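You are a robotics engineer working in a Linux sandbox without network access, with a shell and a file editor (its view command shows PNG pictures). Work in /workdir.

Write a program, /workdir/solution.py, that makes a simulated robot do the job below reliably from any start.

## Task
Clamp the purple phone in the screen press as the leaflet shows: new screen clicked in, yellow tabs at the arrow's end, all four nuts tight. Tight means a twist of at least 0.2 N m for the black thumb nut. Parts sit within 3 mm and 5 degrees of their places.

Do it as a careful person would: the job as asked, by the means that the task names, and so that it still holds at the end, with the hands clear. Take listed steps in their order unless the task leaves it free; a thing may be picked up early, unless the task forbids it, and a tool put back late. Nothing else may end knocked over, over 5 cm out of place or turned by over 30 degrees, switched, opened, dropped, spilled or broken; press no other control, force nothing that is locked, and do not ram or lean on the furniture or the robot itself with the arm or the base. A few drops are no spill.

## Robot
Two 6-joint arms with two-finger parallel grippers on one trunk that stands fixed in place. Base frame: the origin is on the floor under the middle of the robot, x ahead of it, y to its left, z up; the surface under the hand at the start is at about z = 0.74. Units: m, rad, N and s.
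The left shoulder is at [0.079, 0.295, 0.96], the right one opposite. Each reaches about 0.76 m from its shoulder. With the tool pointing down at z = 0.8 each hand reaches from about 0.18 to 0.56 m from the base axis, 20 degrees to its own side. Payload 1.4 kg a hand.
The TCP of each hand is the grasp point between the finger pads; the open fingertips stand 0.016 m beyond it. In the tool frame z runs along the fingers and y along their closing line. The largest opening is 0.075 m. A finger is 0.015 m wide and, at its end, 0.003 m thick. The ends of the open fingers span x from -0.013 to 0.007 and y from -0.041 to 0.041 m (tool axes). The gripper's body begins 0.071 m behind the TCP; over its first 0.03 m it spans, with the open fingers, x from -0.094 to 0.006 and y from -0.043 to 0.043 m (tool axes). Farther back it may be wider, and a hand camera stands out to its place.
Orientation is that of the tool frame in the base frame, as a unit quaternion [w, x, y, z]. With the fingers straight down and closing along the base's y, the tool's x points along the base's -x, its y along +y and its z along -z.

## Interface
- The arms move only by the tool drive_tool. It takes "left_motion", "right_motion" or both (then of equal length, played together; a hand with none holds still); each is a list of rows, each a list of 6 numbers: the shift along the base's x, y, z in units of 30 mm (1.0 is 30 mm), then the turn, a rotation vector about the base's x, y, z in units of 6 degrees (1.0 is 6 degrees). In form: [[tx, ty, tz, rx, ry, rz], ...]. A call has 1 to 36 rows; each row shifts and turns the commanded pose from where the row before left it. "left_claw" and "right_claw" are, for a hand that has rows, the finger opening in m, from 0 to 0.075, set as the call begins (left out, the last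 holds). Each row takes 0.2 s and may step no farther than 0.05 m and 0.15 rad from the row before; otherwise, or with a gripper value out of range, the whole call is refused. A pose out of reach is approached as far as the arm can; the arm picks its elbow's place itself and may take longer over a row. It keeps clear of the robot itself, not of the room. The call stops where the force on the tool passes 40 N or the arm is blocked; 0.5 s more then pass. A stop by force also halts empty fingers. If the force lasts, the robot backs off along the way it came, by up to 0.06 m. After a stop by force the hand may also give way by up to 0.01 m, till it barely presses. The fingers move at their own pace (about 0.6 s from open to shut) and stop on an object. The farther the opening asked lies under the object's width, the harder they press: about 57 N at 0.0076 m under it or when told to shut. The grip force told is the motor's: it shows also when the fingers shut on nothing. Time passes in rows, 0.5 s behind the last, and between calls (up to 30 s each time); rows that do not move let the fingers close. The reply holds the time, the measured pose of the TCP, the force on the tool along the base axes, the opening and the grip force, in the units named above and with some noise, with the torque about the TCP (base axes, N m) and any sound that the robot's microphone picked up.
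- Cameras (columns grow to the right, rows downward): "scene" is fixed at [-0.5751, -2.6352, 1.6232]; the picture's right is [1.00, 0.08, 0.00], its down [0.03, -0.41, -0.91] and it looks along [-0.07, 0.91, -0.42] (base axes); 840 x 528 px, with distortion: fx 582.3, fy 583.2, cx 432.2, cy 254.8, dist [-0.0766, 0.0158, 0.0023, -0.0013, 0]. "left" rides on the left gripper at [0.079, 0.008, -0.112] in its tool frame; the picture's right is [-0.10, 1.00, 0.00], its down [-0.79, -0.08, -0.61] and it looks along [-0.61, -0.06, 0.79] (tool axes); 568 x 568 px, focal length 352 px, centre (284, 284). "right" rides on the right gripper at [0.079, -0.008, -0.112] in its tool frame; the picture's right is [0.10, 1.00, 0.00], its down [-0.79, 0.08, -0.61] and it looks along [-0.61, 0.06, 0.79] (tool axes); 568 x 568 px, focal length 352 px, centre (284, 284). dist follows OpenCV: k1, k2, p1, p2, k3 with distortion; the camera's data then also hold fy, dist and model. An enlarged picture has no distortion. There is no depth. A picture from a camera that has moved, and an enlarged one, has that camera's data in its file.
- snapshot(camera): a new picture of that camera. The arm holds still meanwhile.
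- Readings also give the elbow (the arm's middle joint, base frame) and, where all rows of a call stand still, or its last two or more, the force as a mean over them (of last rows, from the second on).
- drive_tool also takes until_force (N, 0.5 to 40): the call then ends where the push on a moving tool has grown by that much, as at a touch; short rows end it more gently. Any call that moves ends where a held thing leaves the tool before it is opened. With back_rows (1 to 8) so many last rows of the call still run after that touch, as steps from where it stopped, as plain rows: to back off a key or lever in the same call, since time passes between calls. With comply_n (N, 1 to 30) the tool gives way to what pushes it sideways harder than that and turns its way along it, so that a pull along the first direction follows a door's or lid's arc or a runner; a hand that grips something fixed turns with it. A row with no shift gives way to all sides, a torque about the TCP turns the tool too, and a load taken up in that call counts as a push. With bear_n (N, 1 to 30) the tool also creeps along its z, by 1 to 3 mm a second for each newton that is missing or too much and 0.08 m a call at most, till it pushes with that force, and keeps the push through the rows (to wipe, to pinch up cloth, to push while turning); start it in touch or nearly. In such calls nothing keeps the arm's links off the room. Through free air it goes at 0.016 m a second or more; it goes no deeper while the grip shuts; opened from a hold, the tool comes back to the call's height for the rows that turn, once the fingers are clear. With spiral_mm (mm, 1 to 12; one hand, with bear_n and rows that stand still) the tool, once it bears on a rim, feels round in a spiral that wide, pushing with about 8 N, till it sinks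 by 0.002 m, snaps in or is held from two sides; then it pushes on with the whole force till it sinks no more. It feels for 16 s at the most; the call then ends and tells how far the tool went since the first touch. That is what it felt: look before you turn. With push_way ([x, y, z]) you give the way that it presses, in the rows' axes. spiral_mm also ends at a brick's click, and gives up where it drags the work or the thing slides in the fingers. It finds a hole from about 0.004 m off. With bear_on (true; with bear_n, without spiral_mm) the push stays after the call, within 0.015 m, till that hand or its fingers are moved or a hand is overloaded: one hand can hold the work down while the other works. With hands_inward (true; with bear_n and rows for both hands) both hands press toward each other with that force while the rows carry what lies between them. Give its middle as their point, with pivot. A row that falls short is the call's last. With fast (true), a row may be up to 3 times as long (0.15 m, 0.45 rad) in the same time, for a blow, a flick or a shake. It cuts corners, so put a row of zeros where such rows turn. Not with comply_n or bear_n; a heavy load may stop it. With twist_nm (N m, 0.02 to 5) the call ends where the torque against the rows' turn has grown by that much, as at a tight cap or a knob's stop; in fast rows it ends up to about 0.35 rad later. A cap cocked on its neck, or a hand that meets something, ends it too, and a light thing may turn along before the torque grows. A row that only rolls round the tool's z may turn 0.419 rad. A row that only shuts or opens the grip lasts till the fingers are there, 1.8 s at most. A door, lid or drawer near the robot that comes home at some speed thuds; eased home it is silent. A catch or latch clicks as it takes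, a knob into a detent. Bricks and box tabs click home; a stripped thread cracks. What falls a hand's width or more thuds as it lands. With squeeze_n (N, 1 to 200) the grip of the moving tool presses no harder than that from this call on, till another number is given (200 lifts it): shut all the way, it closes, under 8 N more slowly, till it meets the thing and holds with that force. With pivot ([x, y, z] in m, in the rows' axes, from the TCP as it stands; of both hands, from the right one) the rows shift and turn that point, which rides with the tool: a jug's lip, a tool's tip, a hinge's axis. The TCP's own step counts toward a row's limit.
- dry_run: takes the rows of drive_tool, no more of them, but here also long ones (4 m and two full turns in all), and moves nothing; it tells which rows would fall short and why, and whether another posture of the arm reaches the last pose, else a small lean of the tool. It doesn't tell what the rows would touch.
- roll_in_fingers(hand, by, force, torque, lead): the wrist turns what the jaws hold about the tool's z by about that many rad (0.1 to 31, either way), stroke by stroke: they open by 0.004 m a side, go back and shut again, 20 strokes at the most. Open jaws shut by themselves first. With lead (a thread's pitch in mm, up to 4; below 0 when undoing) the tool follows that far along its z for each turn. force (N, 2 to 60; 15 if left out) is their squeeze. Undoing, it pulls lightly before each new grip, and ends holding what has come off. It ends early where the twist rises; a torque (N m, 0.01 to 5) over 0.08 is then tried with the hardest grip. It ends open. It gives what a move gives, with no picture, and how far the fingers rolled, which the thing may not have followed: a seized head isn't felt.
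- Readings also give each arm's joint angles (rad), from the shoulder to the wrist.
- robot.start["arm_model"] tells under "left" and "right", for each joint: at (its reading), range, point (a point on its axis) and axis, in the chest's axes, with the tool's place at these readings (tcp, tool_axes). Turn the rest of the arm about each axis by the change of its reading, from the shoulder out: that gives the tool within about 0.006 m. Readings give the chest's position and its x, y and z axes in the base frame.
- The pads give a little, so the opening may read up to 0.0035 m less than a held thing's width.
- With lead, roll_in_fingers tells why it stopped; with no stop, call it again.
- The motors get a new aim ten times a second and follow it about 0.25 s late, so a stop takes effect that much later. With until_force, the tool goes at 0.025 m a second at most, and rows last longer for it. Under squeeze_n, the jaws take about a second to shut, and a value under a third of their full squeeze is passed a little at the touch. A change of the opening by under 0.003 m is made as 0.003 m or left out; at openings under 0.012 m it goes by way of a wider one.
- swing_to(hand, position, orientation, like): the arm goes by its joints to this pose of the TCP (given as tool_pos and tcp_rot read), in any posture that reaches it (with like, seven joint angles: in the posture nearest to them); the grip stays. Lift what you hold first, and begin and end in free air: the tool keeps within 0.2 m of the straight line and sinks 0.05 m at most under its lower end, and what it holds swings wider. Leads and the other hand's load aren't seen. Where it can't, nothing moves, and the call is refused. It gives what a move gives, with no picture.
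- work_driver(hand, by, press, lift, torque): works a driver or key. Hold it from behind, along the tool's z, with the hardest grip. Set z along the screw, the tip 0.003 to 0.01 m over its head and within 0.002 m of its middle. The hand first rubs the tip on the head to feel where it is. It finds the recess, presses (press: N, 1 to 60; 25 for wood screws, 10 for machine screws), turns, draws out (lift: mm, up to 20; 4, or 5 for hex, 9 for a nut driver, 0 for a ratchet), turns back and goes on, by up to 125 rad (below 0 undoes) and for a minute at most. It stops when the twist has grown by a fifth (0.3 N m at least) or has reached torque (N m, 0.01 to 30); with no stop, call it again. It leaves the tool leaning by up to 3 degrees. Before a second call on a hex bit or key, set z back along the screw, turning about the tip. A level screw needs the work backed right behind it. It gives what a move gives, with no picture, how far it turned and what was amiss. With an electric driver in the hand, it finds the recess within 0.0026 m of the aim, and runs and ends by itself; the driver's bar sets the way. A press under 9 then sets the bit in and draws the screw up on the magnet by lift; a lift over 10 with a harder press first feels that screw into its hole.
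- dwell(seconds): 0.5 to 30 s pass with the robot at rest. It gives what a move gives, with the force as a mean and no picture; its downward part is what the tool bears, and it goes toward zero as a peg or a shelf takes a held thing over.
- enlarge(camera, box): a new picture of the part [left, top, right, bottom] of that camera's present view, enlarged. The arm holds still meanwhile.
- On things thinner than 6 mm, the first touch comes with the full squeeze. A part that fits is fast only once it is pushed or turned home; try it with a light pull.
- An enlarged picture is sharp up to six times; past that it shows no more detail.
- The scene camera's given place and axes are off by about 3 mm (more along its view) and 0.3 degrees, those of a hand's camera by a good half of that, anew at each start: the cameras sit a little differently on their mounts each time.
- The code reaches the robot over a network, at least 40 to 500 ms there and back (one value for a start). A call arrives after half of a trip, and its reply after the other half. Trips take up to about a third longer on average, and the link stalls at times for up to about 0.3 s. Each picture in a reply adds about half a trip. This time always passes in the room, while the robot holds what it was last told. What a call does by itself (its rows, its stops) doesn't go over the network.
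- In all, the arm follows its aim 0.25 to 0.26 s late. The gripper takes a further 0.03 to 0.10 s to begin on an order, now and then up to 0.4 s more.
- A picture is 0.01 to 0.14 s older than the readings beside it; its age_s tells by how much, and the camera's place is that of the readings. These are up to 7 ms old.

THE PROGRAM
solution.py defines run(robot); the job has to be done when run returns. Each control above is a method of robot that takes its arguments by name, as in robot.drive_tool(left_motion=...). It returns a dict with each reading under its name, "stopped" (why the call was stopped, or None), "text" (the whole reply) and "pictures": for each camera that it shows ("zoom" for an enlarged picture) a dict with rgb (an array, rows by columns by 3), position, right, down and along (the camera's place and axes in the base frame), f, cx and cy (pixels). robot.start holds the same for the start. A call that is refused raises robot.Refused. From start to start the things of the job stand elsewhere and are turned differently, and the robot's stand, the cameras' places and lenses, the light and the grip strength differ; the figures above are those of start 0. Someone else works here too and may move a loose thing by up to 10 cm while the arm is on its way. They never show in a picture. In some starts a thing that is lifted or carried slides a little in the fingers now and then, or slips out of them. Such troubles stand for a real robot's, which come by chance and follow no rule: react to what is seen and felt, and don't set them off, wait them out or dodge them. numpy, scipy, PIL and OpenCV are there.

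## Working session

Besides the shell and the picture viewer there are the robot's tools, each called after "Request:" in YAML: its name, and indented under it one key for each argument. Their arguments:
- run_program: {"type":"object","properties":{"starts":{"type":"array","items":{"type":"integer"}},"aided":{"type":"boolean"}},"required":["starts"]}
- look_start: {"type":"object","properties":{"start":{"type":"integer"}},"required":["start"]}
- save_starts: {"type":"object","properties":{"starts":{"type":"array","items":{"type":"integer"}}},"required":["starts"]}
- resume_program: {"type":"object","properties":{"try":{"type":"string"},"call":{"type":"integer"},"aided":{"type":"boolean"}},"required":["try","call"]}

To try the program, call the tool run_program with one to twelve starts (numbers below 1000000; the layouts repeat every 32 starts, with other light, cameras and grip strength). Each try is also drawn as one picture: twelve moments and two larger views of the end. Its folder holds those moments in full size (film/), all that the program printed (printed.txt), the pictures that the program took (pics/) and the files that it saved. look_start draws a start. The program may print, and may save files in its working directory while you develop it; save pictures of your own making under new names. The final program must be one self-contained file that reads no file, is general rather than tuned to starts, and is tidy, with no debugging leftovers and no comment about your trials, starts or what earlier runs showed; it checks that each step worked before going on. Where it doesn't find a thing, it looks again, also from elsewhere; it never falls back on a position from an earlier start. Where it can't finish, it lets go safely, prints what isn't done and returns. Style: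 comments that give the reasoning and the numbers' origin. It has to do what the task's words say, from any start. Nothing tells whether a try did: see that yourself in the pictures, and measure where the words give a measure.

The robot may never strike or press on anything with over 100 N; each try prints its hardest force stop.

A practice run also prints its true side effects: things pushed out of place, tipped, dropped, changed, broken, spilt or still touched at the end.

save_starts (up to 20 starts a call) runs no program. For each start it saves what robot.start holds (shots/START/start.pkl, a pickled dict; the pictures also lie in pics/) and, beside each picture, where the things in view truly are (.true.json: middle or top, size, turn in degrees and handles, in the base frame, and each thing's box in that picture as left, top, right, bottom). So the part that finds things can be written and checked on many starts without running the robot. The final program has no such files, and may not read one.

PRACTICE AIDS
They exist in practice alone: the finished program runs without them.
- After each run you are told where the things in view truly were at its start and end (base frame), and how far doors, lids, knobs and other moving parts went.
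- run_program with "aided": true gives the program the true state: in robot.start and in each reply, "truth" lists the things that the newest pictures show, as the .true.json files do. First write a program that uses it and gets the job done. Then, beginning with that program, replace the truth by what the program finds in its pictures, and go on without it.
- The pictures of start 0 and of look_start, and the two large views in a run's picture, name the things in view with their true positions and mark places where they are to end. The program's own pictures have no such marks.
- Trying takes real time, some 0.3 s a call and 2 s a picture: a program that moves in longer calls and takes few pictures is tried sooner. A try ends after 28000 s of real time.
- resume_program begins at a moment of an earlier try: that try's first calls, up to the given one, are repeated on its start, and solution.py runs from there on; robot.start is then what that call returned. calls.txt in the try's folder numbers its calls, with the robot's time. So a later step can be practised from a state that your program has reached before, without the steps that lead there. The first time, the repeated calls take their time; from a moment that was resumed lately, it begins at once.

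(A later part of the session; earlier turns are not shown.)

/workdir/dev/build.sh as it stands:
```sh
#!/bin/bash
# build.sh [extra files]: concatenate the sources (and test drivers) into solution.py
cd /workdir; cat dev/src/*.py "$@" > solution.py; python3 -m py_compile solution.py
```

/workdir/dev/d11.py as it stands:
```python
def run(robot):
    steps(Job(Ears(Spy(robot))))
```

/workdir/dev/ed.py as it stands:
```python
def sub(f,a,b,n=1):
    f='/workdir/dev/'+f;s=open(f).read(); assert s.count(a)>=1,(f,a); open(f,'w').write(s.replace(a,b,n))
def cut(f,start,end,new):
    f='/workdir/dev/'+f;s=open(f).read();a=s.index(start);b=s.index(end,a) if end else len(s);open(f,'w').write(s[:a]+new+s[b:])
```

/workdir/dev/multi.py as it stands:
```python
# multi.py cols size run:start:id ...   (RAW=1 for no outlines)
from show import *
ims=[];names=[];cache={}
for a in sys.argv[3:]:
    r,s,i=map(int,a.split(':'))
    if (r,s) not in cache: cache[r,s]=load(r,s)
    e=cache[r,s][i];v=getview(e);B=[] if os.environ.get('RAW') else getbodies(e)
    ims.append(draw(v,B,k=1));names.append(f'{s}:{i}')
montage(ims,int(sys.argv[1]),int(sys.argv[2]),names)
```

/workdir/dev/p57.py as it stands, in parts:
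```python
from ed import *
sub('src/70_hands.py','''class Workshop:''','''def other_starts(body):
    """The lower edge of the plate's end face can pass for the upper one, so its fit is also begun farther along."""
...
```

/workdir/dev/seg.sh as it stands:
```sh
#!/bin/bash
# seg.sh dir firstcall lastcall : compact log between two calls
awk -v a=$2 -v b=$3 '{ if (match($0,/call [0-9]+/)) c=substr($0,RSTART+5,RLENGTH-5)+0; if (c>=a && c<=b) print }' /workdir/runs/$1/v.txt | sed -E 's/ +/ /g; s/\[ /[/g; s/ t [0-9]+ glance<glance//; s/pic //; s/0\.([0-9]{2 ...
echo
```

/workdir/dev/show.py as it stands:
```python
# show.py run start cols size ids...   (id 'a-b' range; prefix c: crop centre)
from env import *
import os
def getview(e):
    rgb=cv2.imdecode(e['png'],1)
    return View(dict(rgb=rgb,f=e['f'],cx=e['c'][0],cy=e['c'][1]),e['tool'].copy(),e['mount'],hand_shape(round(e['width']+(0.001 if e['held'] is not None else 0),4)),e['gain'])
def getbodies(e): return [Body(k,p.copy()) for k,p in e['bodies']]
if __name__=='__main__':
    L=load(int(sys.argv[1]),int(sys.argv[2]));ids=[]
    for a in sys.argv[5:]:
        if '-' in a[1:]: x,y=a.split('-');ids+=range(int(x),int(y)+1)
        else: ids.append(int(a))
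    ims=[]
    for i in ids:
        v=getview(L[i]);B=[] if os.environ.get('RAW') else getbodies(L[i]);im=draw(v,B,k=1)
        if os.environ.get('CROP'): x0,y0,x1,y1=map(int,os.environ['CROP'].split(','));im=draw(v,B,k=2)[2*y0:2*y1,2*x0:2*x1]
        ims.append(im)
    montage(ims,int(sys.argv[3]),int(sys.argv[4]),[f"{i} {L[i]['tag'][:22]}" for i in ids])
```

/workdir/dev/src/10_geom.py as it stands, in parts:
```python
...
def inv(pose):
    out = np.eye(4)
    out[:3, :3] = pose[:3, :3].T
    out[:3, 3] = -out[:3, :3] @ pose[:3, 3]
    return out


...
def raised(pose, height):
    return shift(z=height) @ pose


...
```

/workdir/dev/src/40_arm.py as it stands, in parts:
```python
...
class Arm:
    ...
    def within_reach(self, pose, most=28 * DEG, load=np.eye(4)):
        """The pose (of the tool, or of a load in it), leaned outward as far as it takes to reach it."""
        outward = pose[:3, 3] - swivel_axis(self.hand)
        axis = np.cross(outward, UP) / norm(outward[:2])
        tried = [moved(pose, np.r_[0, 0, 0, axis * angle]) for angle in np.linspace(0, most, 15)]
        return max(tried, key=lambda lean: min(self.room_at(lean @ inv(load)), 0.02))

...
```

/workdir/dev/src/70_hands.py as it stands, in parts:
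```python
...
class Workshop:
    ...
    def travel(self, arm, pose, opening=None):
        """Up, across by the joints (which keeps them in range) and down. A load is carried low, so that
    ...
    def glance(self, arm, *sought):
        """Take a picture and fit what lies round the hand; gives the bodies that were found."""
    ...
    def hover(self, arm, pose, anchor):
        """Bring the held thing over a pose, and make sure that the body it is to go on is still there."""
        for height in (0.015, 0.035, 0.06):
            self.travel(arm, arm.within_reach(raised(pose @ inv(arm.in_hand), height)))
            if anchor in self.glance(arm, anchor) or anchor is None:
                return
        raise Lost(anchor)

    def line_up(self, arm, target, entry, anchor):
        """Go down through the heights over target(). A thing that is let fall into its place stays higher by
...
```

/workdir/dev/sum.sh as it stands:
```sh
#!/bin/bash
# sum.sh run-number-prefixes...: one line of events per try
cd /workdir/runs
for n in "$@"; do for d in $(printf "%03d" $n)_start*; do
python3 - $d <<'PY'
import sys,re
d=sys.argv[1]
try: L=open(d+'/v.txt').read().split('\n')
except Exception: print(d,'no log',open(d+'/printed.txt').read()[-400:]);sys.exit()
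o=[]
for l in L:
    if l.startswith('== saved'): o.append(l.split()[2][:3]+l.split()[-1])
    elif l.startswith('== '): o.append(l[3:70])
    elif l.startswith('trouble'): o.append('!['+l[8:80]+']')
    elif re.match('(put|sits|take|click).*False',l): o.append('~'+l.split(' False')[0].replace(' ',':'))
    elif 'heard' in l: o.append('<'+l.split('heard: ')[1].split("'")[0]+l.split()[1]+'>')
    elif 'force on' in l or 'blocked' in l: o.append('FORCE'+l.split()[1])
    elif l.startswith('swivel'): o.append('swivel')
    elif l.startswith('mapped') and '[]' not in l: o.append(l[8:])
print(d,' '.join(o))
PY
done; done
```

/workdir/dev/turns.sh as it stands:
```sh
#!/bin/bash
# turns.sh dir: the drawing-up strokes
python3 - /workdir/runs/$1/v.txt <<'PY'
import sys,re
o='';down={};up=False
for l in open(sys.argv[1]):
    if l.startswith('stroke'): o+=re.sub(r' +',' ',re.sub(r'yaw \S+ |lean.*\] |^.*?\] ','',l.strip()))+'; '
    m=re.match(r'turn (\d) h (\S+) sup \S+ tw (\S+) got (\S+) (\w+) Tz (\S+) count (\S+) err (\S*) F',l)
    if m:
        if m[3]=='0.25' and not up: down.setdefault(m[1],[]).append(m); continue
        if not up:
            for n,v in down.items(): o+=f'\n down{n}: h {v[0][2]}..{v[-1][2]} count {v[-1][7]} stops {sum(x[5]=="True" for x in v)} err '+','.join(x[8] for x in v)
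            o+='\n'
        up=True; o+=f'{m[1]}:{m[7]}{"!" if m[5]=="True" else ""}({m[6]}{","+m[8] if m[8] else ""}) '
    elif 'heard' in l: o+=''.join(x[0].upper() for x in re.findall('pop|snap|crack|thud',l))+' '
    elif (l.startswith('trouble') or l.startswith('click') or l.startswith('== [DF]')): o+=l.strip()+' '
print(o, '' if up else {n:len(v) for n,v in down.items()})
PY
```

```bash
cd /workdir/dev; ./seg.sh 065_start60 175 340 250 | sed -E 's/tool \[[^]]*\]//' | awk 'NR%2==0' | head -24; python3 multi.py 4 480 65:60:43 65:60:45 65:60:48 65:60:60 65:60:66 65:60:70 65:60:74 65:60:78
```

```text
[50 call 184];  phone:.92 base:.80 stop:.66 held .96 [0.3 -0.1 -0.8 0.3 -0.1 0. ]; settle left [-0.1 -0.5 -1.6 0.1 0.1 -0.1] F [-2.1 0. -1.3]
[52 call 192];  phone:.82 stop:1.00 base:.77 stop:.57 held .94 [0. -0. 0. 0. -0. 0.]; misfit screen [0.4 0.5] [0.3 -0.2 0.4 0.1 -0. -0. ]; settle left [1.5 -0.4 0.3 -0.2 -0.5 0.1] F [7.4 -0.8 2.6]
[54 call 213];  phone:.78 stop:.96 base:.73 stop:.78 held 1.00 [0. -0. 0. -0. -0. -0.]; misfit screen [1.4 0.7] [1.3 0.4 0.4 0.2 -0.1 0.1]; settle left [0.9 -0. 0.6 -0.1 -0.5 -0.1] F [7.7 0. 2.3]
[56 call 226];  stop:.98 base:.70 stop:.77 held 1.00 [0. -0. 0. -0. -0. -0.]; misfit screen [1.4 0.8] [1.3 0.4 0.5 -0. -0.4 -0. ]; settle left [0.8 -0.2 0.4 0. 0.1 -0. ] F [1.5 0.3 0.7]
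[58 call 239];  stop:.96 base:.71 stop:.79 held 1.00 [0. -0. 0. -0. -0. -0.]; misfit screen [1.4 0.6] [1.4 0.3 0.5 0.1 -0.2 0. ]
[60 call 250];  phone:1.00 stop:1.00 base:.77 stop:.59 held .72 [-0. -0. -0. -0. 0. -0.]; misfit screen [1.5 0.5] [-0.9 -1.1 0.4 0.1 0. -0. ]; settle left [0.3 -0.1 1.1 -0.1 0. 0.1] F [3.7 -0.8 1.1]
[62 call 263];  phone:.65 stop:.98 base:.73 stop:.84 held 1.00 [-0.2 -0. 0.7 -0. 0.6 -0.1]; misfit screen [2. 1.6] [1.6 -0.9 0.7 0.7 -0.4 -0.1]; settle left [1.1 -0. 0.3 -0.1 -0.3 -0. ] F [-6.9 0.4 0.8]
[64 call 278];  phone:.60 stop:.94 base:.72 stop:.79 held 1.00 [0. -0. 0. -0. -0. -0.]; misfit screen [1.6 0.9] [1.4 0.5 0.6 0.1 -0.3 0. ]; settle left [0.5 -0.3 0.4 -0. 0. -0.1] F [-6.9 1.1 2.8]
[66 call 290];  stop:.94 base:.70 stop:.80 held 1.00 [0. -0. 0. -0. -0. -0.]; misfit screen [1.6 0.9] [1.5 0.4 0.6 -0.1 -0.3 0.1]; settle left [0.5 -0.2 0.4 -0.1 -0.4 0. ] F [2.5 -1.2 3.7]
[68 call 301];  pad:1.00 held .95 [0.3 0. -0.9 0. -0.2 0. ]; settle left [0.2 0.1 1.7 0. 0. 0. ] F [3.2 2.4 -0.9]
[70 call 308];  pad:.99 held .92 [-0. -0. -0. -0. 0. -0.]; misfit screen [1. 0.3] [0.7 0.2 0.1 -0.1 -0.2 0.2]; put True; grip left 0.0605 -> 0.0605 0.0 F [-0.6 -0.8 2.4]; misfit screen [296.4 -14.9] [-84.5 281.7 -15.2 0
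[72 call 314];  screen:1.00 pad:1.00; settle left [-0.3 0.6 -1. 0.1 -0. 0. ] F [0.8 0.8 -0.4]; grip left 0.0 -> 0.0537 14.9 F [4.6 1.9 -0.3]
[74 call 324];  base:.53 stop:1.00 held .99 [-0. 0. -0. -0. -0. 0.]; settle left [0.5 0.5 -0.1 0.2 -0.2 -0.1] F [-4.9 1.2 0. ]
[76 call 332];  phone:.98 base:.52 stop:.98 held 1.00 [-0. 0. 0. -0. 0. 0.]; misfit screen [0.9 1.1] [0.5 -0.4 0.8 -0.3 0. 0.2]; settle left [-0.3 0.3 0.2 -0.1 0. 0. ] F [-3.3 1.1 1.2]
[78 call 338];  phone:.75 screen:1.00 base:.65 stop:.96; misfit screen [1.5 0. ] [-0.9 0.1 0. 0. -0. 0.5]; sits screen True 1.0; == saved screen at call 338; 
```

View /workdir/dev/v.png

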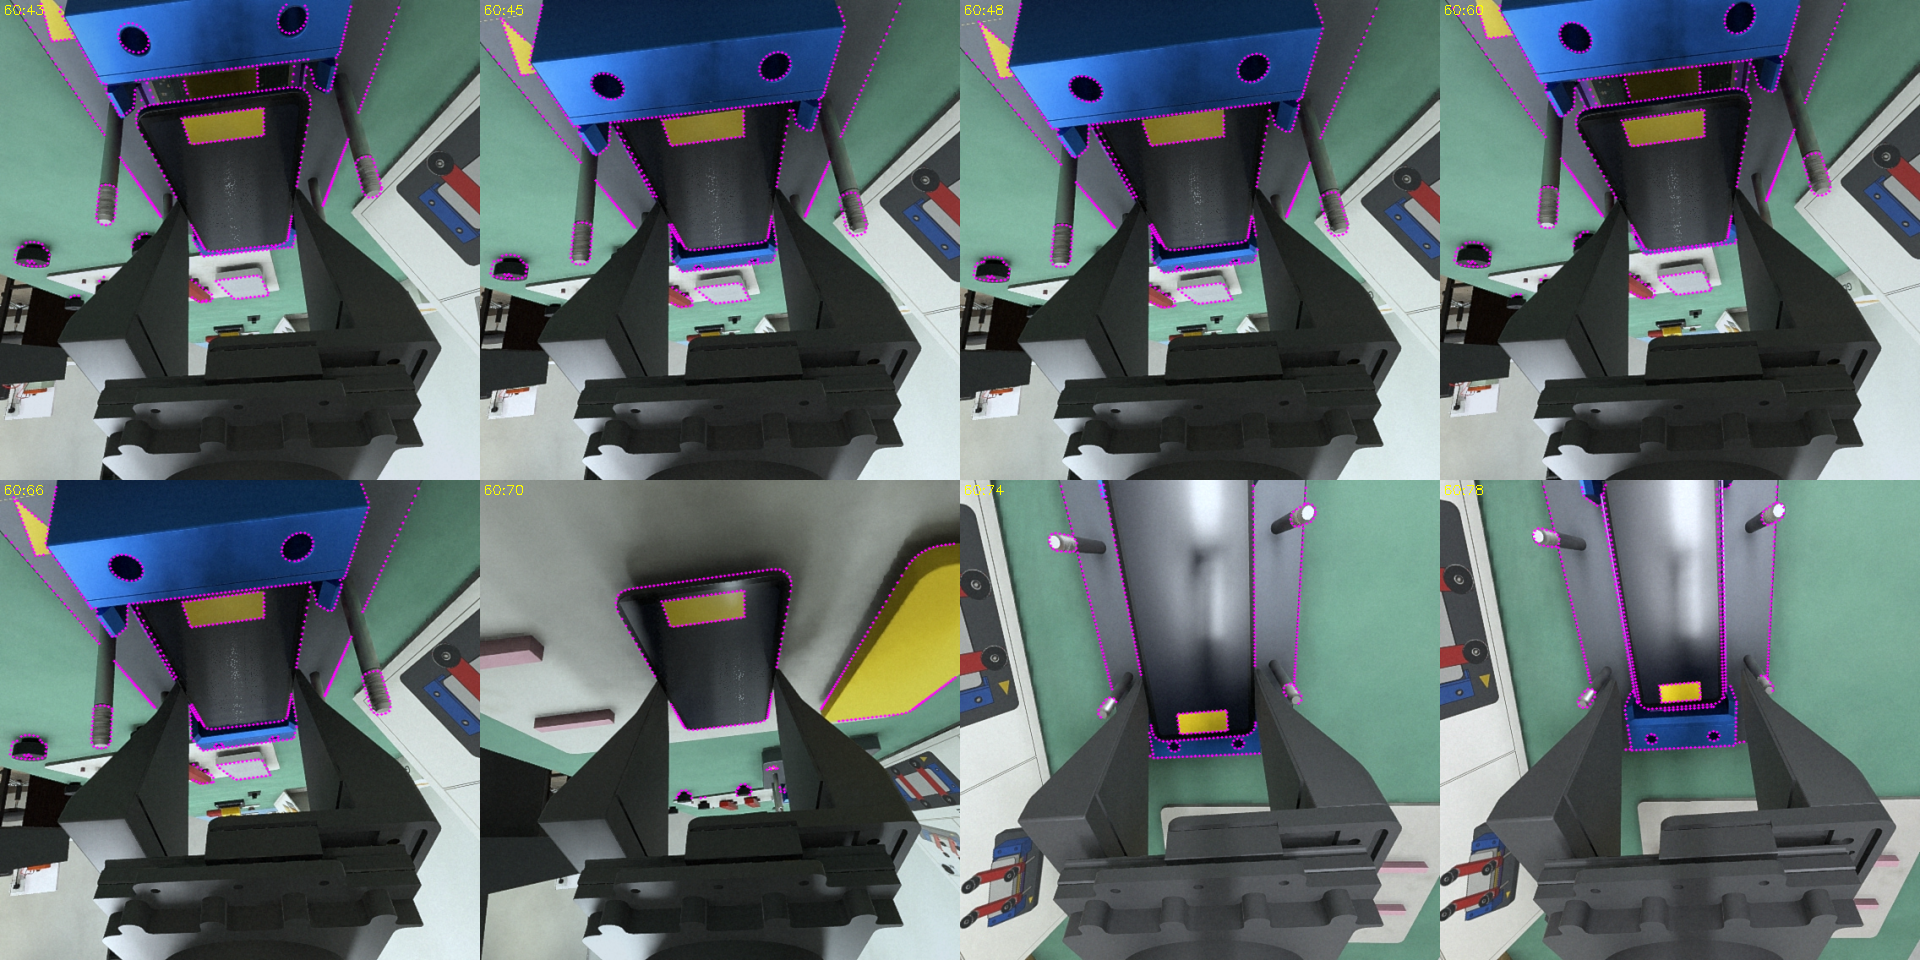

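```bash
cd /workdir/dev; cat > p60.py <<'E'
from ed import *
sub('src/70_hands.py','''        """Bring the held thing over a pose, and make sure that the body it is to go on is still there."""
        for height in (0.015, 0.035, 0.06):
            self.travel(arm, arm.within_reach(raised(pose @ inv(arm.in_hand), height)))
            if anchor in self.glance(arm, anchor) or anchor is None:
                return
''','''        """Bring the held thing over a pose, and make sure that the body it is to go on is still there.
        Where that is hidden, three of the parts on it are proof enough."""
        for height in (0.015, 0.035, 0.06):
            self.travel(arm, arm.within_reach(raised(pose @ inv(arm.in_hand), height)))
            found = self.glance(arm, anchor)
            if anchor is None or anchor in found or sum(body.on is anchor and body.merit > 0.35 for body in found) >= 3:
                return
''')
E
python3 p60.py; cd ..; dev/build.sh dev/dbg.py dev/d11.py
```

```text
(no output)
```

Request:
run_program:
  starts: [31,50,63,32,33,34,35,36,37,38,39,40]

```text
start 31: the program ran to its end; ended at 2596 s after 1077 calls; force stops 0; side effects: none; picture: runs/070_start31/film.png
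truly, at the start (base frame, m): screen press base middle [0.504, 0.241, 0.775], turned -94.0 degrees; purple phone middle [0.367, 0.535, 0.756], turned -94.0 degrees; yellow cushion pad middle [0.547, 0.523, 0.756], turned -94.0 degrees; pressure plate middle [0.543, -0.03, 0.757], turned -90.0 degrees; blue end stop middle [0.288, 0.219, 0.753], turned 2.0 degrees; red clamp bar middle [0.468, -0.03, 0.757], turned -90.0 degrees; blue end stop middle [0.385, 0.165, 0.753], turned 83.0 degrees; red clamp bar middle [0.413, -0.03, 0.757], turned -90.0 degrees; new black screen middle [0.457, 0.529, 0.753], turned -94.0 degrees; black thumb nut middle [0.314, 0.104, 0.748], turned 162.0 degrees; black thumb nut middle [0.267, 0.14, 0.748], turned 76.0 degrees; black thumb nut middle [0.37, -0.008, 0.753], turned 14.0 degrees; black thumb nut middle [0.416, -0.212, 0.748], turned -93.0 degrees; clamp rest middle [0.453, -0.03, 0.746], turned -90.0 degrees; phone rest middle [0.457, 0.529, 0.746], turned -94.0 degrees; leaflet middle [0.771, 0.232, 0.873], turned -82.0 degrees
truly, at the end (base frame, m): screen press base middle [0.504, 0.242, 0.775], turned -95.0 degrees; purple phone middle [0.503, 0.241, 0.766], turned -94.0 degrees; pressure plate middle [0.503, 0.242, 0.783], turned 85.0 degrees; blue end stop middle [0.498, 0.173, 0.769], turned -95.0 degrees; red clamp bar middle [0.506, 0.278, 0.793], turned -5.0 degrees; blue end stop middle [0.509, 0.31, 0.769], turned 85.0 degrees; red clamp bar middle [0.5, 0.205, 0.793], turned -5.0 degrees; new black screen middle [0.503, 0.241, 0.769], turned -94.0 degrees; black thumb nut middle [0.552, 0.274, 0.806], turned -99.0 degrees; black thumb nut middle [0.547, 0.202, 0.806], turned -69.0 degrees; black thumb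 nut middle [0.461, 0.281, 0.806], turned 115.0 degrees; black thumb nut middle [0.455, 0.209, 0.806], turned 96.0 degrees; phone rest middle [0.457, 0.529, 0.746], turned -94.0 degrees; knurled thumb screw middle [0.458, -0.635, 0.783], turned -90.0 degrees; screw stand middle [0.538, -0.49, 0.746], turned -90.0 degrees; yellow rear shell middle [0.458, -0.69, 0.771], turned -90.0 degrees

start 50: the program ran to its end; ended at 3441 s after 1418 calls; force stops 0; side effects: none; picture: runs/070_start50/film.png
truly, at the start (base frame, m): screen press base middle [0.468, 0.029, 0.775], turned 14.0 degrees; purple phone middle [0.356, 0.353, 0.756], turned -69.0 degrees; yellow cushion pad middle [0.524, 0.418, 0.756], turned -69.0 degrees; pressure plate middle [0.543, -0.18, 0.757], turned -90.0 degrees; blue end stop middle [0.388, 0.167, 0.753], turned -5.0 degrees; red clamp bar middle [0.468, -0.18, 0.757], turned -90.0 degrees; blue end stop middle [0.305, 0.037, 0.753], turned -52.0 degrees; red clamp bar middle [0.413, -0.18, 0.757], turned -90.0 degrees; new black screen middle [0.44, 0.386, 0.753], turned -69.0 degrees; black thumb nut middle [0.282, -0.076, 0.748], turned -42.0 degrees; black thumb nut middle [0.299, -0.132, 0.753], turned -92.0 degrees; black thumb nut middle [0.348, -0.239, 0.753], turned 82.0 degrees; black thumb nut middle [0.3, -0.302, 0.748], turned -16.0 degrees; phone rest middle [0.44, 0.386, 0.746], turned -69.0 degrees; clamp rest middle [0.453, -0.18, 0.746], turned -90.0 degrees
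truly, at the end (base frame, m): screen press base middle [0.468, 0.029, 0.775], turned 14.0 degrees; purple phone middle [0.468, 0.029, 0.766], turned 14.0 degrees; yellow cushion pad middle [0.468, 0.029, 0.774], turned -166.0 degrees; pressure plate middle [0.469, 0.029, 0.783], turned -166.0 degrees; blue end stop middle [0.535, 0.045, 0.769], turned 13.0 degrees; red clamp bar middle [0.503, 0.038, 0.793], turned 103.0 degrees; blue end stop middle [0.401, 0.013, 0.769], turned -166.0 degrees; red clamp bar middle [0.434, 0.02, 0.793], turned 104.0 degrees; new black screen middle [0.468, 0.029, 0.769], turned 14.0 degrees; black thumb nut middle [0.514, -0.007, 0.806], turned -73.0 degrees; black thumb nut middle [0.492, 0.082, 0.806], turned -12.0 degrees; black thumb nut middle [0.445, -0.024, 0.806], turned -20.0 degrees; black thumb nut middle [0.423, 0.065, 0.806], turned -38.0 degrees; phone rest middle [0.44, 0.386, 0.746], turned -69.0 degrees; clamp rest middle [0.453, -0.18, 0.746], turned -90.0 degrees; screw stand middle [0.538, -0.64, 0.746], turned -90.0 degrees

start 63: the program ran to its end; ended at 2804 s after 1249 calls; force stops 0; side effects: none; picture: runs/070_start63/film.png
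truly, at the start (base frame, m): screen press base middle [0.504, 0.241, 0.775], turned -94.0 degrees; purple phone middle [0.367, 0.535, 0.756], turned -94.0 degrees; yellow cushion pad middle [0.547, 0.523, 0.756], turned -94.0 degrees; pressure plate middle [0.543, -0.03, 0.757], turned -90.0 degrees; blue end stop middle [0.288, 0.219, 0.753], turned 2.0 degrees; red clamp bar middle [0.468, -0.03, 0.757], turned -90.0 degrees; blue end stop middle [0.385, 0.165, 0.753], turned 83.0 degrees; red clamp bar middle [0.413, -0.03, 0.757], turned -90.0 degrees; new black screen middle [0.457, 0.529, 0.753], turned -94.0 degrees; black thumb nut middle [0.314, 0.104, 0.748], turned 162.0 degrees; black thumb nut middle [0.267, 0.14, 0.748], turned 76.0 degrees; black thumb nut middle [0.37, -0.008, 0.753], turned 14.0 degrees; black thumb nut middle [0.416, -0.212, 0.748], turned -93.0 degrees; clamp rest middle [0.453, -0.03, 0.746], turned -90.0 degrees; phone rest middle [0.457, 0.529, 0.746], turned -94.0 degrees
truly, at the end (base frame, m): screen press base middle [0.504, 0.241, 0.775], turned -95.0 degrees; purple phone middle [0.504, 0.242, 0.766], turned -94.0 degrees; yellow cushion pad middle [0.504, 0.243, 0.774], turned 86.0 degrees; pressure plate middle [0.504, 0.243, 0.783], turned 85.0 degrees; blue end stop middle [0.498, 0.173, 0.769], turned -94.0 degrees; red clamp bar middle [0.506, 0.277, 0.793], turned -4.0 degrees; blue end stop middle [0.509, 0.31, 0.769], turned 85.0 degrees; red clamp bar middle [0.501, 0.206, 0.793], turned -4.0 degrees; black thumb nut middle [0.552, 0.274, 0.806], turned -121.0 degrees; black thumb nut middle [0.547, 0.202, 0.806], turned -82.0 degrees; black thumb nut middle [0.461, 0.281, 0.806], turned 115.0 degrees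; black thumb nut middle [0.455, 0.209, 0.806], turned 84.0 degrees; phone rest middle [0.457, 0.529, 0.746], turned -94.0 degrees; knurled thumb screw middle [0.458, -0.635, 0.783], turned -90.0 degrees; screw stand middle [0.538, -0.49, 0.746], turned -90.0 degrees; yellow rear shell middle [0.458, -0.69, 0.771], turned -90.0 degrees

start 32: the program ran to its end; ended at 2922 s after 1255 calls; force stops 0; side effects: none; picture: runs/070_start32/film.png
truly, at the start (base frame, m): screen press base middle [0.524, 0.173, 0.775], turned -76.0 degrees; purple phone middle [0.328, 0.432, 0.756], turned -87.0 degrees; yellow cushion pad middle [0.508, 0.441, 0.756], turned -87.0 degrees; pressure plate middle [0.558, -0.112, 0.757], turned -96.0 degrees; blue end stop middle [0.381, 0.167, 0.753], turned -36.0 degrees; red clamp bar middle [0.484, -0.104, 0.757], turned -96.0 degrees; blue end stop middle [0.292, 0.186, 0.753], turned 172.0 degrees; red clamp bar middle [0.429, -0.099, 0.757], turned -96.0 degrees; new black screen middle [0.418, 0.436, 0.753], turned -87.0 degrees; black thumb nut middle [0.363, 0.092, 0.748], turned 56.0 degrees; black thumb nut middle [0.295, -0.012, 0.748], turned -76.0 degrees; black thumb nut middle [0.366, -0.12, 0.753], turned -96.0 degrees; black thumb nut middle [0.278, -0.194, 0.748], turned 166.0 degrees; clamp rest middle [0.469, -0.103, 0.746], turned -96.0 degrees; phone rest middle [0.418, 0.436, 0.746], turned -87.0 degrees
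truly, at the end (base frame, m): screen press base middle [0.524, 0.173, 0.775], turned -76.0 degrees; purple phone middle [0.524, 0.174, 0.766], turned -77.0 degrees; yellow cushion pad middle [0.523, 0.175, 0.774], turned 104.0 degrees; pressure plate middle [0.523, 0.172, 0.783], turned 103.0 degrees; blue end stop middle [0.54, 0.106, 0.769], turned -76.0 degrees; red clamp bar middle [0.533, 0.138, 0.793], turned -167.0 degrees; blue end stop middle [0.508, 0.24, 0.769], turned 103.0 degrees; red clamp bar middle [0.516, 0.208, 0.793], turned 13.0 degrees; new black screen middle [0.524, 0.174, 0.769], turned -77.0 degrees; black thumb nut middle [0.578, 0.149, 0.807], turned -13.0 degrees; black thumb nut middle [0.561, 0.219, 0.807], turned -86.0 degrees; black thumb nut middle [0.488, 0.128, 0.806], turned 146.0 degrees; black thumb nut middle [0.471, 0.198, 0.807], turned 71.0 degrees; phone rest middle [0.418, 0.436, 0.746], turned -87.0 degrees; screw stand middle [0.538, -0.54, 0.746], turned -90.0 degrees; knurled thumb screw middle [0.458, -0.685, 0.783], turned -90.0 degrees

start 33: the program ran to its end; ended at 2889 s after 1258 calls; force stops 0; side effects: none; picture: runs/070_start33/film.png
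truly, at the start (base frame, m): screen press base middle [0.581, 0.248, 0.775], turned 103.0 degrees; purple phone middle [0.401, 0.509, 0.756], turned -96.0 degrees; yellow cushion pad middle [0.58, 0.491, 0.756], turned -96.0 degrees; pressure plate middle [0.567, -0.085, 0.757], turned -105.0 degrees; blue end stop middle [0.422, 0.269, 0.753], turned -53.0 degrees; red clamp bar middle [0.494, -0.065, 0.757], turned -105.0 degrees; blue end stop middle [0.331, 0.245, 0.753], turned 101.0 degrees; red clamp bar middle [0.441, -0.05, 0.757], turned -105.0 degrees; new black screen middle [0.491, 0.5, 0.753], turned -96.0 degrees; black thumb nut middle [0.335, 0.179, 0.748], turned 150.0 degrees; black thumb nut middle [0.342, 0.024, 0.748], turned 95.0 degrees; black thumb nut middle [0.376, -0.061, 0.753], turned -105.0 degrees; black thumb nut middle [0.445, -0.153, 0.753], turned 143.0 degrees; knurled thumb screw middle [0.508, -0.635, 0.783], turned -90.0 degrees; screw stand middle [0.588, -0.49, 0.746], turned -90.0 degrees; clamp rest middle [0.48, -0.061, 0.746], turned -105.0 degrees
truly, at the end (base frame, m): screen press base middle [0.581, 0.248, 0.775], turned 103.0 degrees; purple phone middle [0.582, 0.248, 0.766], turned 103.0 degrees; yellow cushion pad middle [0.583, 0.246, 0.774], turned 103.0 degrees; pressure plate middle [0.581, 0.246, 0.783], turned -77.0 degrees; blue end stop middle [0.597, 0.181, 0.769], turned -77.0 degrees; red clamp bar middle [0.59, 0.213, 0.793], turned 13.0 degrees; blue end stop middle [0.566, 0.315, 0.769], turned 103.0 degrees; red clamp bar middle [0.573, 0.282, 0.793], turned 13.0 degrees; new black screen middle [0.582, 0.248, 0.769], turned 103.0 degrees; black thumb nut middle [0.618, 0.293, 0.806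], turned 77.0 degrees; black thumb nut middle [0.544, 0.203, 0.806], turned -133.0 degrees; black thumb nut middle [0.529, 0.273, 0.806], turned 115.0 degrees; phone rest middle [0.491, 0.5, 0.746], turned -96.0 degrees; knurled thumb screw middle [0.508, -0.635, 0.783], turned -90.0 degrees; screw stand middle [0.588, -0.49, 0.746], turned -90.0 degrees; yellow rear shell middle [0.508, -0.69, 0.771], turned -90.0 degrees

start 34: the program ran to its end; ended at 2666 s after 1094 calls; force stops 0; side effects: none; picture: runs/070_start34/film.png
truly, at the start (base frame, m): screen press base middle [0.49, 0.186, 0.775], turned 114.0 degrees; purple phone middle [0.386, 0.473, 0.756], turned -89.0 degrees; yellow cushion pad middle [0.566, 0.475, 0.756], turned -89.0 degrees; pressure plate middle [0.538, -0.13, 0.757], turned -104.0 degrees; blue end stop middle [0.331, 0.291, 0.753], turned 73.0 degrees; red clamp bar middle [0.465, -0.111, 0.757], turned -104.0 degrees; blue end stop middle [0.342, 0.103, 0.753], turned 52.0 degrees; red clamp bar middle [0.412, -0.098, 0.757], turned -104.0 degrees; new black screen middle [0.476, 0.474, 0.753], turned -89.0 degrees; black thumb nut middle [0.32, -0.017, 0.751], turned -86.0 degrees; black thumb nut middle [0.349, -0.069, 0.753], turned 171.0 degrees; black thumb nut middle [0.347, -0.11, 0.753], turned -104.0 degrees; black thumb nut middle [0.256, -0.152, 0.748], turned 59.0 degrees; clamp rest middle [0.451, -0.107, 0.746], turned -104.0 degrees; phone rest middle [0.476, 0.474, 0.746], turned -89.0 degrees; leaflet middle [0.776, 0.167, 0.873], turned -85.0 degrees
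truly, at the end (base frame, m): screen press base middle [0.49, 0.186, 0.775], turned 114.0 degrees; purple phone middle [0.49, 0.186, 0.766], turned 114.0 degrees; yellow cushion pad middle [0.49, 0.186, 0.774], turned -66.0 degrees; pressure plate middle [0.49, 0.186, 0.783], turned -66.0 degrees; blue end stop middle [0.462, 0.249, 0.769], turned 114.0 degrees; red clamp bar middle [0.476, 0.219, 0.793], turned 23.0 degrees; blue end stop middle [0.518, 0.124, 0.769], turned -66.0 degrees; red clamp bar middle [0.505, 0.154, 0.793], turned 23.0 degrees; black thumb nut middle [0.547, 0.172, 0.807], turned -115.0 degrees; black thumb nut middle [0.518, 0.238, 0.807], turned -85.0 degrees; black thumb nut middle [0.463, 0.135, 0.807], turned 27.0 degrees; black thumb nut middle [0.434, 0.2, 0.807], turned 148.0 degrees; phone rest middle [0.476, 0.474, 0.746], turned -89.0 degrees; knurled thumb screw middle [0.458, -0.685, 0.783], turned -90.0 degrees; screw stand middle [0.538, -0.54, 0.746], turned -90.0 degrees; yellow rear shell middle [0.458, -0.74, 0.771], turned -90.0 degrees

start 35: the program ran to its end; ended at 2720 s after 1085 calls; force stops 0; side effects: none; picture: runs/070_start35/film.png
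truly, at the start (base frame, m): screen press base middle [0.486, 0.173, 0.775], turned -78.0 degrees; purple phone middle [0.367, 0.473, 0.756], turned -79.0 degrees; yellow cushion pad middle [0.544, 0.506, 0.756], turned -79.0 degrees; pressure plate middle [0.567, -0.116, 0.757], turned -89.0 degrees; blue end stop middle [0.321, 0.153, 0.753], turned -1.0 degrees; red clamp bar middle [0.492, -0.118, 0.757], turned -89.0 degrees; blue end stop middle [0.358, 0.291, 0.753], turned -15.0 degrees; red clamp bar middle [0.437, -0.119, 0.757], turned -89.0 degrees; new black screen middle [0.456, 0.489, 0.753], turned -79.0 degrees; black thumb nut middle [0.356, 0.071, 0.748], turned 90.0 degrees; black thumb nut middle [0.283, 0.024, 0.748], turned -39.0 degrees; black thumb nut middle [0.37, -0.135, 0.753], turned -145.0 degrees; black thumb nut middle [0.49, -0.245, 0.753], turned -177.0 degrees; clamp rest middle [0.477, -0.118, 0.746], turned -89.0 degrees
truly, at the end (base frame, m): screen press base middle [0.486, 0.173, 0.775], turned -78.0 degrees; purple phone middle [0.486, 0.173, 0.766], turned -78.0 degrees; pressure plate middle [0.485, 0.174, 0.783], turned 102.0 degrees; blue end stop middle [0.5, 0.106, 0.769], turned -78.0 degrees; red clamp bar middle [0.494, 0.138, 0.793], turned 11.0 degrees; blue end stop middle [0.471, 0.24, 0.769], turned 102.0 degrees; red clamp bar middle [0.478, 0.208, 0.793], turned 12.0 degrees; black thumb nut middle [0.539, 0.147, 0.807], turned 75.0 degrees; black thumb nut middle [0.524, 0.218, 0.807], turned 114.0 degrees; black thumb nut middle [0.434, 0.199, 0.807], turned 131.0 degrees; phone rest middle [0.456, 0.489, 0.746], turned -79.0 degrees; knurled thumb screw middle [0.458, -0.685, 0.783], turned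 -90.0 degrees; screw stand middle [0.538, -0.54, 0.746], turned -90.0 degrees; yellow rear shell middle [0.458, -0.74, 0.771], turned -90.0 degrees; rugged cellphone middle [0.458, -0.74, 0.766], turned -90.0 degrees; clamp rest middle [0.477, -0.118, 0.746], turned -89.0 degrees

start 36: the program ran to its end; ended at 3289 s after 1249 calls; force stops 0; side effects: none; picture: runs/070_start36/film.png
truly, at the start (base frame, m): screen press base middle [0.495, 0.116, 0.775], turned -91.0 degrees; purple phone middle [0.327, 0.409, 0.756], turned -82.0 degrees; yellow cushion pad middle [0.505, 0.435, 0.756], turned -82.0 degrees; pressure plate middle [0.543, -0.179, 0.757], turned -98.0 degrees; blue end stop middle [0.32, 0.181, 0.753], turned 27.0 degrees; red clamp bar middle [0.469, -0.168, 0.757], turned -98.0 degrees; blue end stop middle [0.259, -0.013, 0.753], turned -3.0 degrees; red clamp bar middle [0.414, -0.16, 0.757], turned -98.0 degrees; new black screen middle [0.416, 0.422, 0.753], turned -82.0 degrees; black thumb nut middle [0.299, 0.059, 0.748], turned -5.0 degrees; black thumb nut middle [0.317, -0.104, 0.751], turned 136.0 degrees; black thumb nut middle [0.327, -0.023, 0.748], turned 47.0 degrees; black thumb nut middle [0.265, -0.197, 0.748], turned 121.0 degrees; clamp rest middle [0.454, -0.166, 0.746], turned -98.0 degrees; phone rest middle [0.416, 0.422, 0.746], turned -82.0 degrees
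truly, at the end (base frame, m): screen press base middle [0.495, 0.116, 0.775], turned -91.0 degrees; purple phone middle [0.497, 0.116, 0.766], turned -91.0 degrees; yellow cushion pad middle [0.497, 0.117, 0.774], turned 90.0 degrees; pressure plate middle [0.497, 0.117, 0.783], turned 89.0 degrees; blue end stop middle [0.495, 0.048, 0.769], turned -92.0 degrees; red clamp bar middle [0.495, 0.08, 0.793], turned 178.0 degrees; blue end stop middle [0.497, 0.185, 0.769], turned 89.0 degrees; red clamp bar middle [0.497, 0.152, 0.793], turned -1.0 degrees; new black screen middle [0.497, 0.116, 0.769], turned -90.0 degrees; black thumb nut middle [0.541, 0.079, 0.807], turned -40.0 degrees; black thumb nut middle [0.449, 0.081, 0.807], turned 135.0 degrees; black thumb nut middle [0.542, 0.151, 0.807], turned 9.0 degrees; black thumb nut middle [0.45, 0.153, 0.806], turned -82.0 degrees; phone rest middle [0.416, 0.422, 0.746], turned -82.0 degrees; screw stand middle [0.538, -0.59, 0.746], turned -90.0 degrees; knurled thumb screw middle [0.458, -0.735, 0.783], turned -90.0 degrees

start 37: the program ran to its end; ended at 3467 s after 1354 calls; force stops 0; side effects: none; picture: runs/070_start37/film.png
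truly, at the start (base frame, m): screen press base middle [0.499, 0.199, 0.775], turned -161.0 degrees; purple phone middle [0.365, 0.443, 0.756], turned -87.0 degrees; yellow cushion pad middle [0.545, 0.453, 0.756], turned -87.0 degrees; pressure plate middle [0.56, -0.103, 0.757], turned -93.0 degrees; blue end stop middle [0.313, 0.156, 0.753], turned -53.0 degrees; red clamp bar middle [0.485, -0.098, 0.757], turned -93.0 degrees; blue end stop middle [0.321, 0.274, 0.753], turned -78.0 degrees; red clamp bar middle [0.43, -0.095, 0.757], turned -93.0 degrees; new black screen middle [0.455, 0.448, 0.753], turned -87.0 degrees; black thumb nut middle [0.327, 0.074, 0.748], turned 14.0 degrees; black thumb nut middle [0.359, -0.07, 0.753], turned 154.0 degrees; black thumb nut middle [0.269, -0.108, 0.748], turned 152.0 degrees; black thumb nut middle [0.323, -0.195, 0.751], turned -56.0 degrees; clamp rest middle [0.47, -0.097, 0.746], turned -93.0 degrees; phone rest middle [0.455, 0.448, 0.746], turned -87.0 degrees
truly, at the end (base frame, m): screen press base middle [0.499, 0.199, 0.775], turned -161.0 degrees; pressure plate middle [0.501, 0.198, 0.783], turned -161.0 degrees; blue end stop middle [0.564, 0.221, 0.769], turned 19.0 degrees; red clamp bar middle [0.534, 0.21, 0.793], turned -71.0 degrees; red clamp bar middle [0.465, 0.187, 0.793], turned -71.0 degrees; black thumb nut middle [0.548, 0.167, 0.806], turned 70.0 degrees; black thumb nut middle [0.518, 0.254, 0.806], turned -157.0 degrees; black thumb nut middle [0.48, 0.144, 0.806], turned 177.0 degrees; black thumb nut middle [0.45, 0.231, 0.806], turned 133.0 degrees; phone rest middle [0.455, 0.448, 0.746], turned -87.0 degrees; screw stand middle [0.538, -0.54, 0.746], turned -90.0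 degrees; knurled thumb screw middle [0.458, -0.685, 0.783], turned -90.0 degrees; yellow rear shell middle [0.458, -0.74, 0.771], turned -90.0 degrees; rugged cellphone middle [0.458, -0.74, 0.766], turned -90.0 degrees; clamp rest middle [0.47, -0.097, 0.746], turned -93.0 degrees

start 38: the program ran to its end; ended at 2974 s after 1148 calls; force stops 0; side effects: none; picture: runs/070_start38/film.png
truly, at the start (base frame, m): screen press base middle [0.452, 0.194, 0.775], turned 89.0 degrees; purple phone middle [0.353, 0.517, 0.756], turned -109.0 degrees; yellow cushion pad middle [0.524, 0.458, 0.756], turned -109.0 degrees; pressure plate middle [0.54, -0.106, 0.757], turned -99.0 degrees; blue end stop middle [0.318, 0.162, 0.753], turned -73.0 degrees; red clamp bar middle [0.466, -0.094, 0.757], turned -99.0 degrees; blue end stop middle [0.587, 0.13, 0.753], turned -156.0 degrees; red clamp bar middle [0.412, -0.085, 0.757], turned -99.0 degrees; new black screen middle [0.438, 0.487, 0.753], turned -109.0 degrees; black thumb nut middle [0.387, 0.038, 0.751], turned -35.0 degrees; black thumb nut middle [0.286, 0.083, 0.748], turned 25.0 degrees; black thumb nut middle [0.263, -0.109, 0.748], turned -124.0 degrees; black thumb nut middle [0.338, -0.1, 0.753], turned -72.0 degrees; clamp rest middle [0.451, -0.092, 0.746], turned -99.0 degrees; phone rest middle [0.438, 0.487, 0.746], turned -109.0 degrees; leaflet middle [0.729, 0.198, 0.873], turned -90.0 degrees
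truly, at the end (base frame, m): screen press base middle [0.452, 0.194, 0.775], turned 89.0 degrees; purple phone middle [0.452, 0.195, 0.766], turned 90.0 degrees; yellow cushion pad middle [0.453, 0.195, 0.774], turned 90.0 degrees; pressure plate middle [0.453, 0.195, 0.783], turned -90.0 degrees; blue end stop middle [0.453, 0.263, 0.769], turned 90.0 degrees; red clamp bar middle [0.451, 0.158, 0.793], turned -1.0 degrees; blue end stop middle [0.451, 0.126, 0.769], turned -92.0 degrees; red clamp bar middle [0.452, 0.231, 0.793], turned -1.0 degrees; new black screen middle [0.452, 0.195, 0.769], turned 90.0 degrees; black thumb nut middle [0.498, 0.23, 0.806], turned -137.0 degrees; black thumb nut middle [0.497, 0.158, 0.806], turned 121.0 degrees; black thumb nut middle [0.405, 0.159, 0.806], turned -176.0 degrees; black thumb nut middle [0.406, 0.231, 0.806], turned -108.0 degrees; phone rest middle [0.438, 0.487, 0.746], turned -109.0 degrees; screw stand middle [0.538, -0.54, 0.746], turned -90.0 degrees; yellow rear shell middle [0.458, -0.74, 0.771], turned -90.0 degrees

start 39: the program ran to its end; ended at 3545 s after 1439 calls; force stops 0; side effects: none; picture: runs/070_start39/film.png
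truly, at the start (base frame, m): screen press base middle [0.563, 0.097, 0.775], turned -77.0 degrees; purple phone middle [0.405, 0.348, 0.756], turned -69.0 degrees; yellow cushion pad middle [0.573, 0.413, 0.756], turned -69.0 degrees; pressure plate middle [0.593, -0.18, 0.757], turned -90.0 degrees; blue end stop middle [0.414, 0.12, 0.753], turned 48.0 degrees; red clamp bar middle [0.518, -0.18, 0.757], turned -90.0 degrees; blue end stop middle [0.386, 0.012, 0.753], turned -14.0 degrees; red clamp bar middle [0.463, -0.18, 0.757], turned -90.0 degrees; new black screen middle [0.489, 0.38, 0.753], turned -69.0 degrees; black thumb nut middle [0.32, -0.1, 0.748], turned -151.0 degrees; black thumb nut middle [0.331, -0.157, 0.748], turned 20.0 degrees; black thumb nut middle [0.332, -0.218, 0.748], turned -26.0 degrees; black thumb nut middle [0.522, -0.317, 0.748], turned 151.0 degrees; clamp rest middle [0.503, -0.18, 0.746], turned -90.0 degrees; phone rest middle [0.489, 0.38, 0.746], turned -69.0 degrees
truly, at the end (base frame, m): screen press base middle [0.563, 0.097, 0.775], turned -77.0 degrees; purple phone middle [0.564, 0.097, 0.766], turned -77.0 degrees; yellow cushion pad middle [0.564, 0.099, 0.774], turned -77.0 degrees; pressure plate middle [0.564, 0.097, 0.783], turned 103.0 degrees; red clamp bar middle [0.572, 0.062, 0.793], turned -168.0 degrees; blue end stop middle [0.579, 0.03, 0.769], turned -77.0 degrees; red clamp bar middle [0.555, 0.132, 0.793], turned -168.0 degrees; new black screen middle [0.564, 0.097, 0.769], turned -77.0 degrees; black thumb nut middle [0.616, 0.072, 0.806], turned -39.0 degrees; black thumb nut middle [0.6, 0.142, 0.806], turned -89.0 degrees; black thumb nut middle [0.526, 0.052, 0.806], turned 132.0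 degrees; black thumb nut middle [0.51, 0.122, 0.806], turned 5.0 degrees; phone rest middle [0.489, 0.38, 0.746], turned -69.0 degrees; clamp rest middle [0.503, -0.18, 0.746], turned -90.0 degrees; screw stand middle [0.588, -0.64, 0.746], turned -90.0 degrees

start 40: the program ran to its end; ended at 2631 s after 1086 calls; force stops 0; side effects: none; picture: runs/070_start40/film.png
truly, at the start (base frame, m): screen press base middle [0.412, 0.246, 0.775], turned -167.0 degrees; purple phone middle [0.316, 0.505, 0.756], turned -84.0 degrees; yellow cushion pad middle [0.495, 0.524, 0.756], turned -84.0 degrees; pressure plate middle [0.509, 0.008, 0.757], turned -89.0 degrees; blue end stop middle [0.243, 0.321, 0.753], turned 92.0 degrees; red clamp bar middle [0.434, 0.007, 0.757], turned -89.0 degrees; blue end stop middle [0.242, 0.184, 0.753], turned -114.0 degrees; red clamp bar middle [0.379, 0.006, 0.757], turned -89.0 degrees; new black screen middle [0.406, 0.515, 0.753], turned -84.0 degrees; black thumb nut middle [0.232, 0.115, 0.748], turned 180.0 degrees; black thumb nut middle [0.267, 0.075, 0.753], turned 99.0 degrees; black thumb nut middle [0.252, -0.069, 0.748], turned -135.0 degrees; black thumb nut middle [0.365, -0.154, 0.748], turned 11.0 degrees; clamp rest middle [0.419, 0.006, 0.746], turned -89.0 degrees; phone rest middle [0.406, 0.515, 0.746], turned -84.0 degrees; leaflet middle [0.693, 0.16, 0.873], turned -92.0 degrees
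truly, at the end (base frame, m): screen press base middle [0.412, 0.246, 0.775], turned -167.0 degrees; purple phone middle [0.413, 0.245, 0.766], turned -167.0 degrees; yellow cushion pad middle [0.412, 0.246, 0.774], turned -167.0 degrees; pressure plate middle [0.414, 0.246, 0.783], turned 13.0 degrees; blue end stop middle [0.345, 0.23, 0.769], turned -167.0 degrees; red clamp bar middle [0.448, 0.254, 0.793], turned 103.0 degrees; blue end stop middle [0.48, 0.262, 0.769], turned 13.0 degrees; red clamp bar middle [0.377, 0.237, 0.793], turned 103.0 degrees; black thumb nut middle [0.458, 0.209, 0.806], turned -44.0 degrees; black thumb nut middle [0.437, 0.299, 0.806], turned -60.0 degrees; black thumb nut middle [0.388, 0.193, 0.806], turned 21.0 degrees; black thumb nut middle [0.367, 0.282, 0.806], turned 47.0 degrees; phone rest middle [0.406, 0.515, 0.746], turned -84.0 degrees; knurled thumb screw middle [0.408, -0.635, 0.783], turned -90.0 degrees; screw stand middle [0.488, -0.49, 0.746], turned -90.0 degrees; yellow rear shell middle [0.408, -0.69, 0.771], turned -90.0 degrees
```

```bash
cd /workdir; dev/sum.sh 70 | sed -E 's/(sur|bas|sto|pho|scr|cli|pad|pla|bar)[0-9]+ //g' | cut -c1-300; for s in 32 34 35 36; do dev/turns.sh 070_start$s | tail -1 | rev | cut -c1-330 | rev; done
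```

```text
070_start31 <snap145> nut369 <pop538> <snap539> tig1073 DONE 1073 1542
070_start32 <snap155> nut429 tig1252 DONE 1252 1704
070_start33 <snap147> ![208 the plate is not where it was] ~take:nut nut417 tig1255 DONE 1255 1734
070_start34 <snap159> ~take:nut nut440 tig1091 DONE 1091 1571
070_start35 <snap156> ![371 the nut is not where it was] ~take:nut nut468 tig1082 DONE 1082 1612
070_start36 <snap162> ~take:nut nut481 tig1246 DONE 1246 1833
070_start37 ![52 the stop is not where it was] <snap235> ~sits:plate ~sits:plate ~sits:plate ~sits:plate ![525 the nut is not where it was] nut580 ![599 the fingers missed a nut] <pop777> <snap778> tig1350 DONE 1350 1929
070_start38 <snap174> ~take:nut nut463 tig1145 DONE 1145 1630
070_start39 <snap181> ![321 the nut is not where it was] nut471 tig1436 DONE 1436 1905
070_start40 <snap147> ~take:nut nut425 tig1083 DONE 1083 1624
070_start50 <snap148> ~sits:bar ~take:nut ~take:nut nut497 tig1415 DONE 1415 1984
070_start63 <snap171> nut403 <pop578> <snap579> tig1246 DONE 1246 1654bash: rev: command not found
bash: rev: command not found
bash: rev: command not found
bash: rev: command not found
bash: rev: command not found
bash: rev: command not found
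bash: rev: command not found
bash: rev: command not found
```

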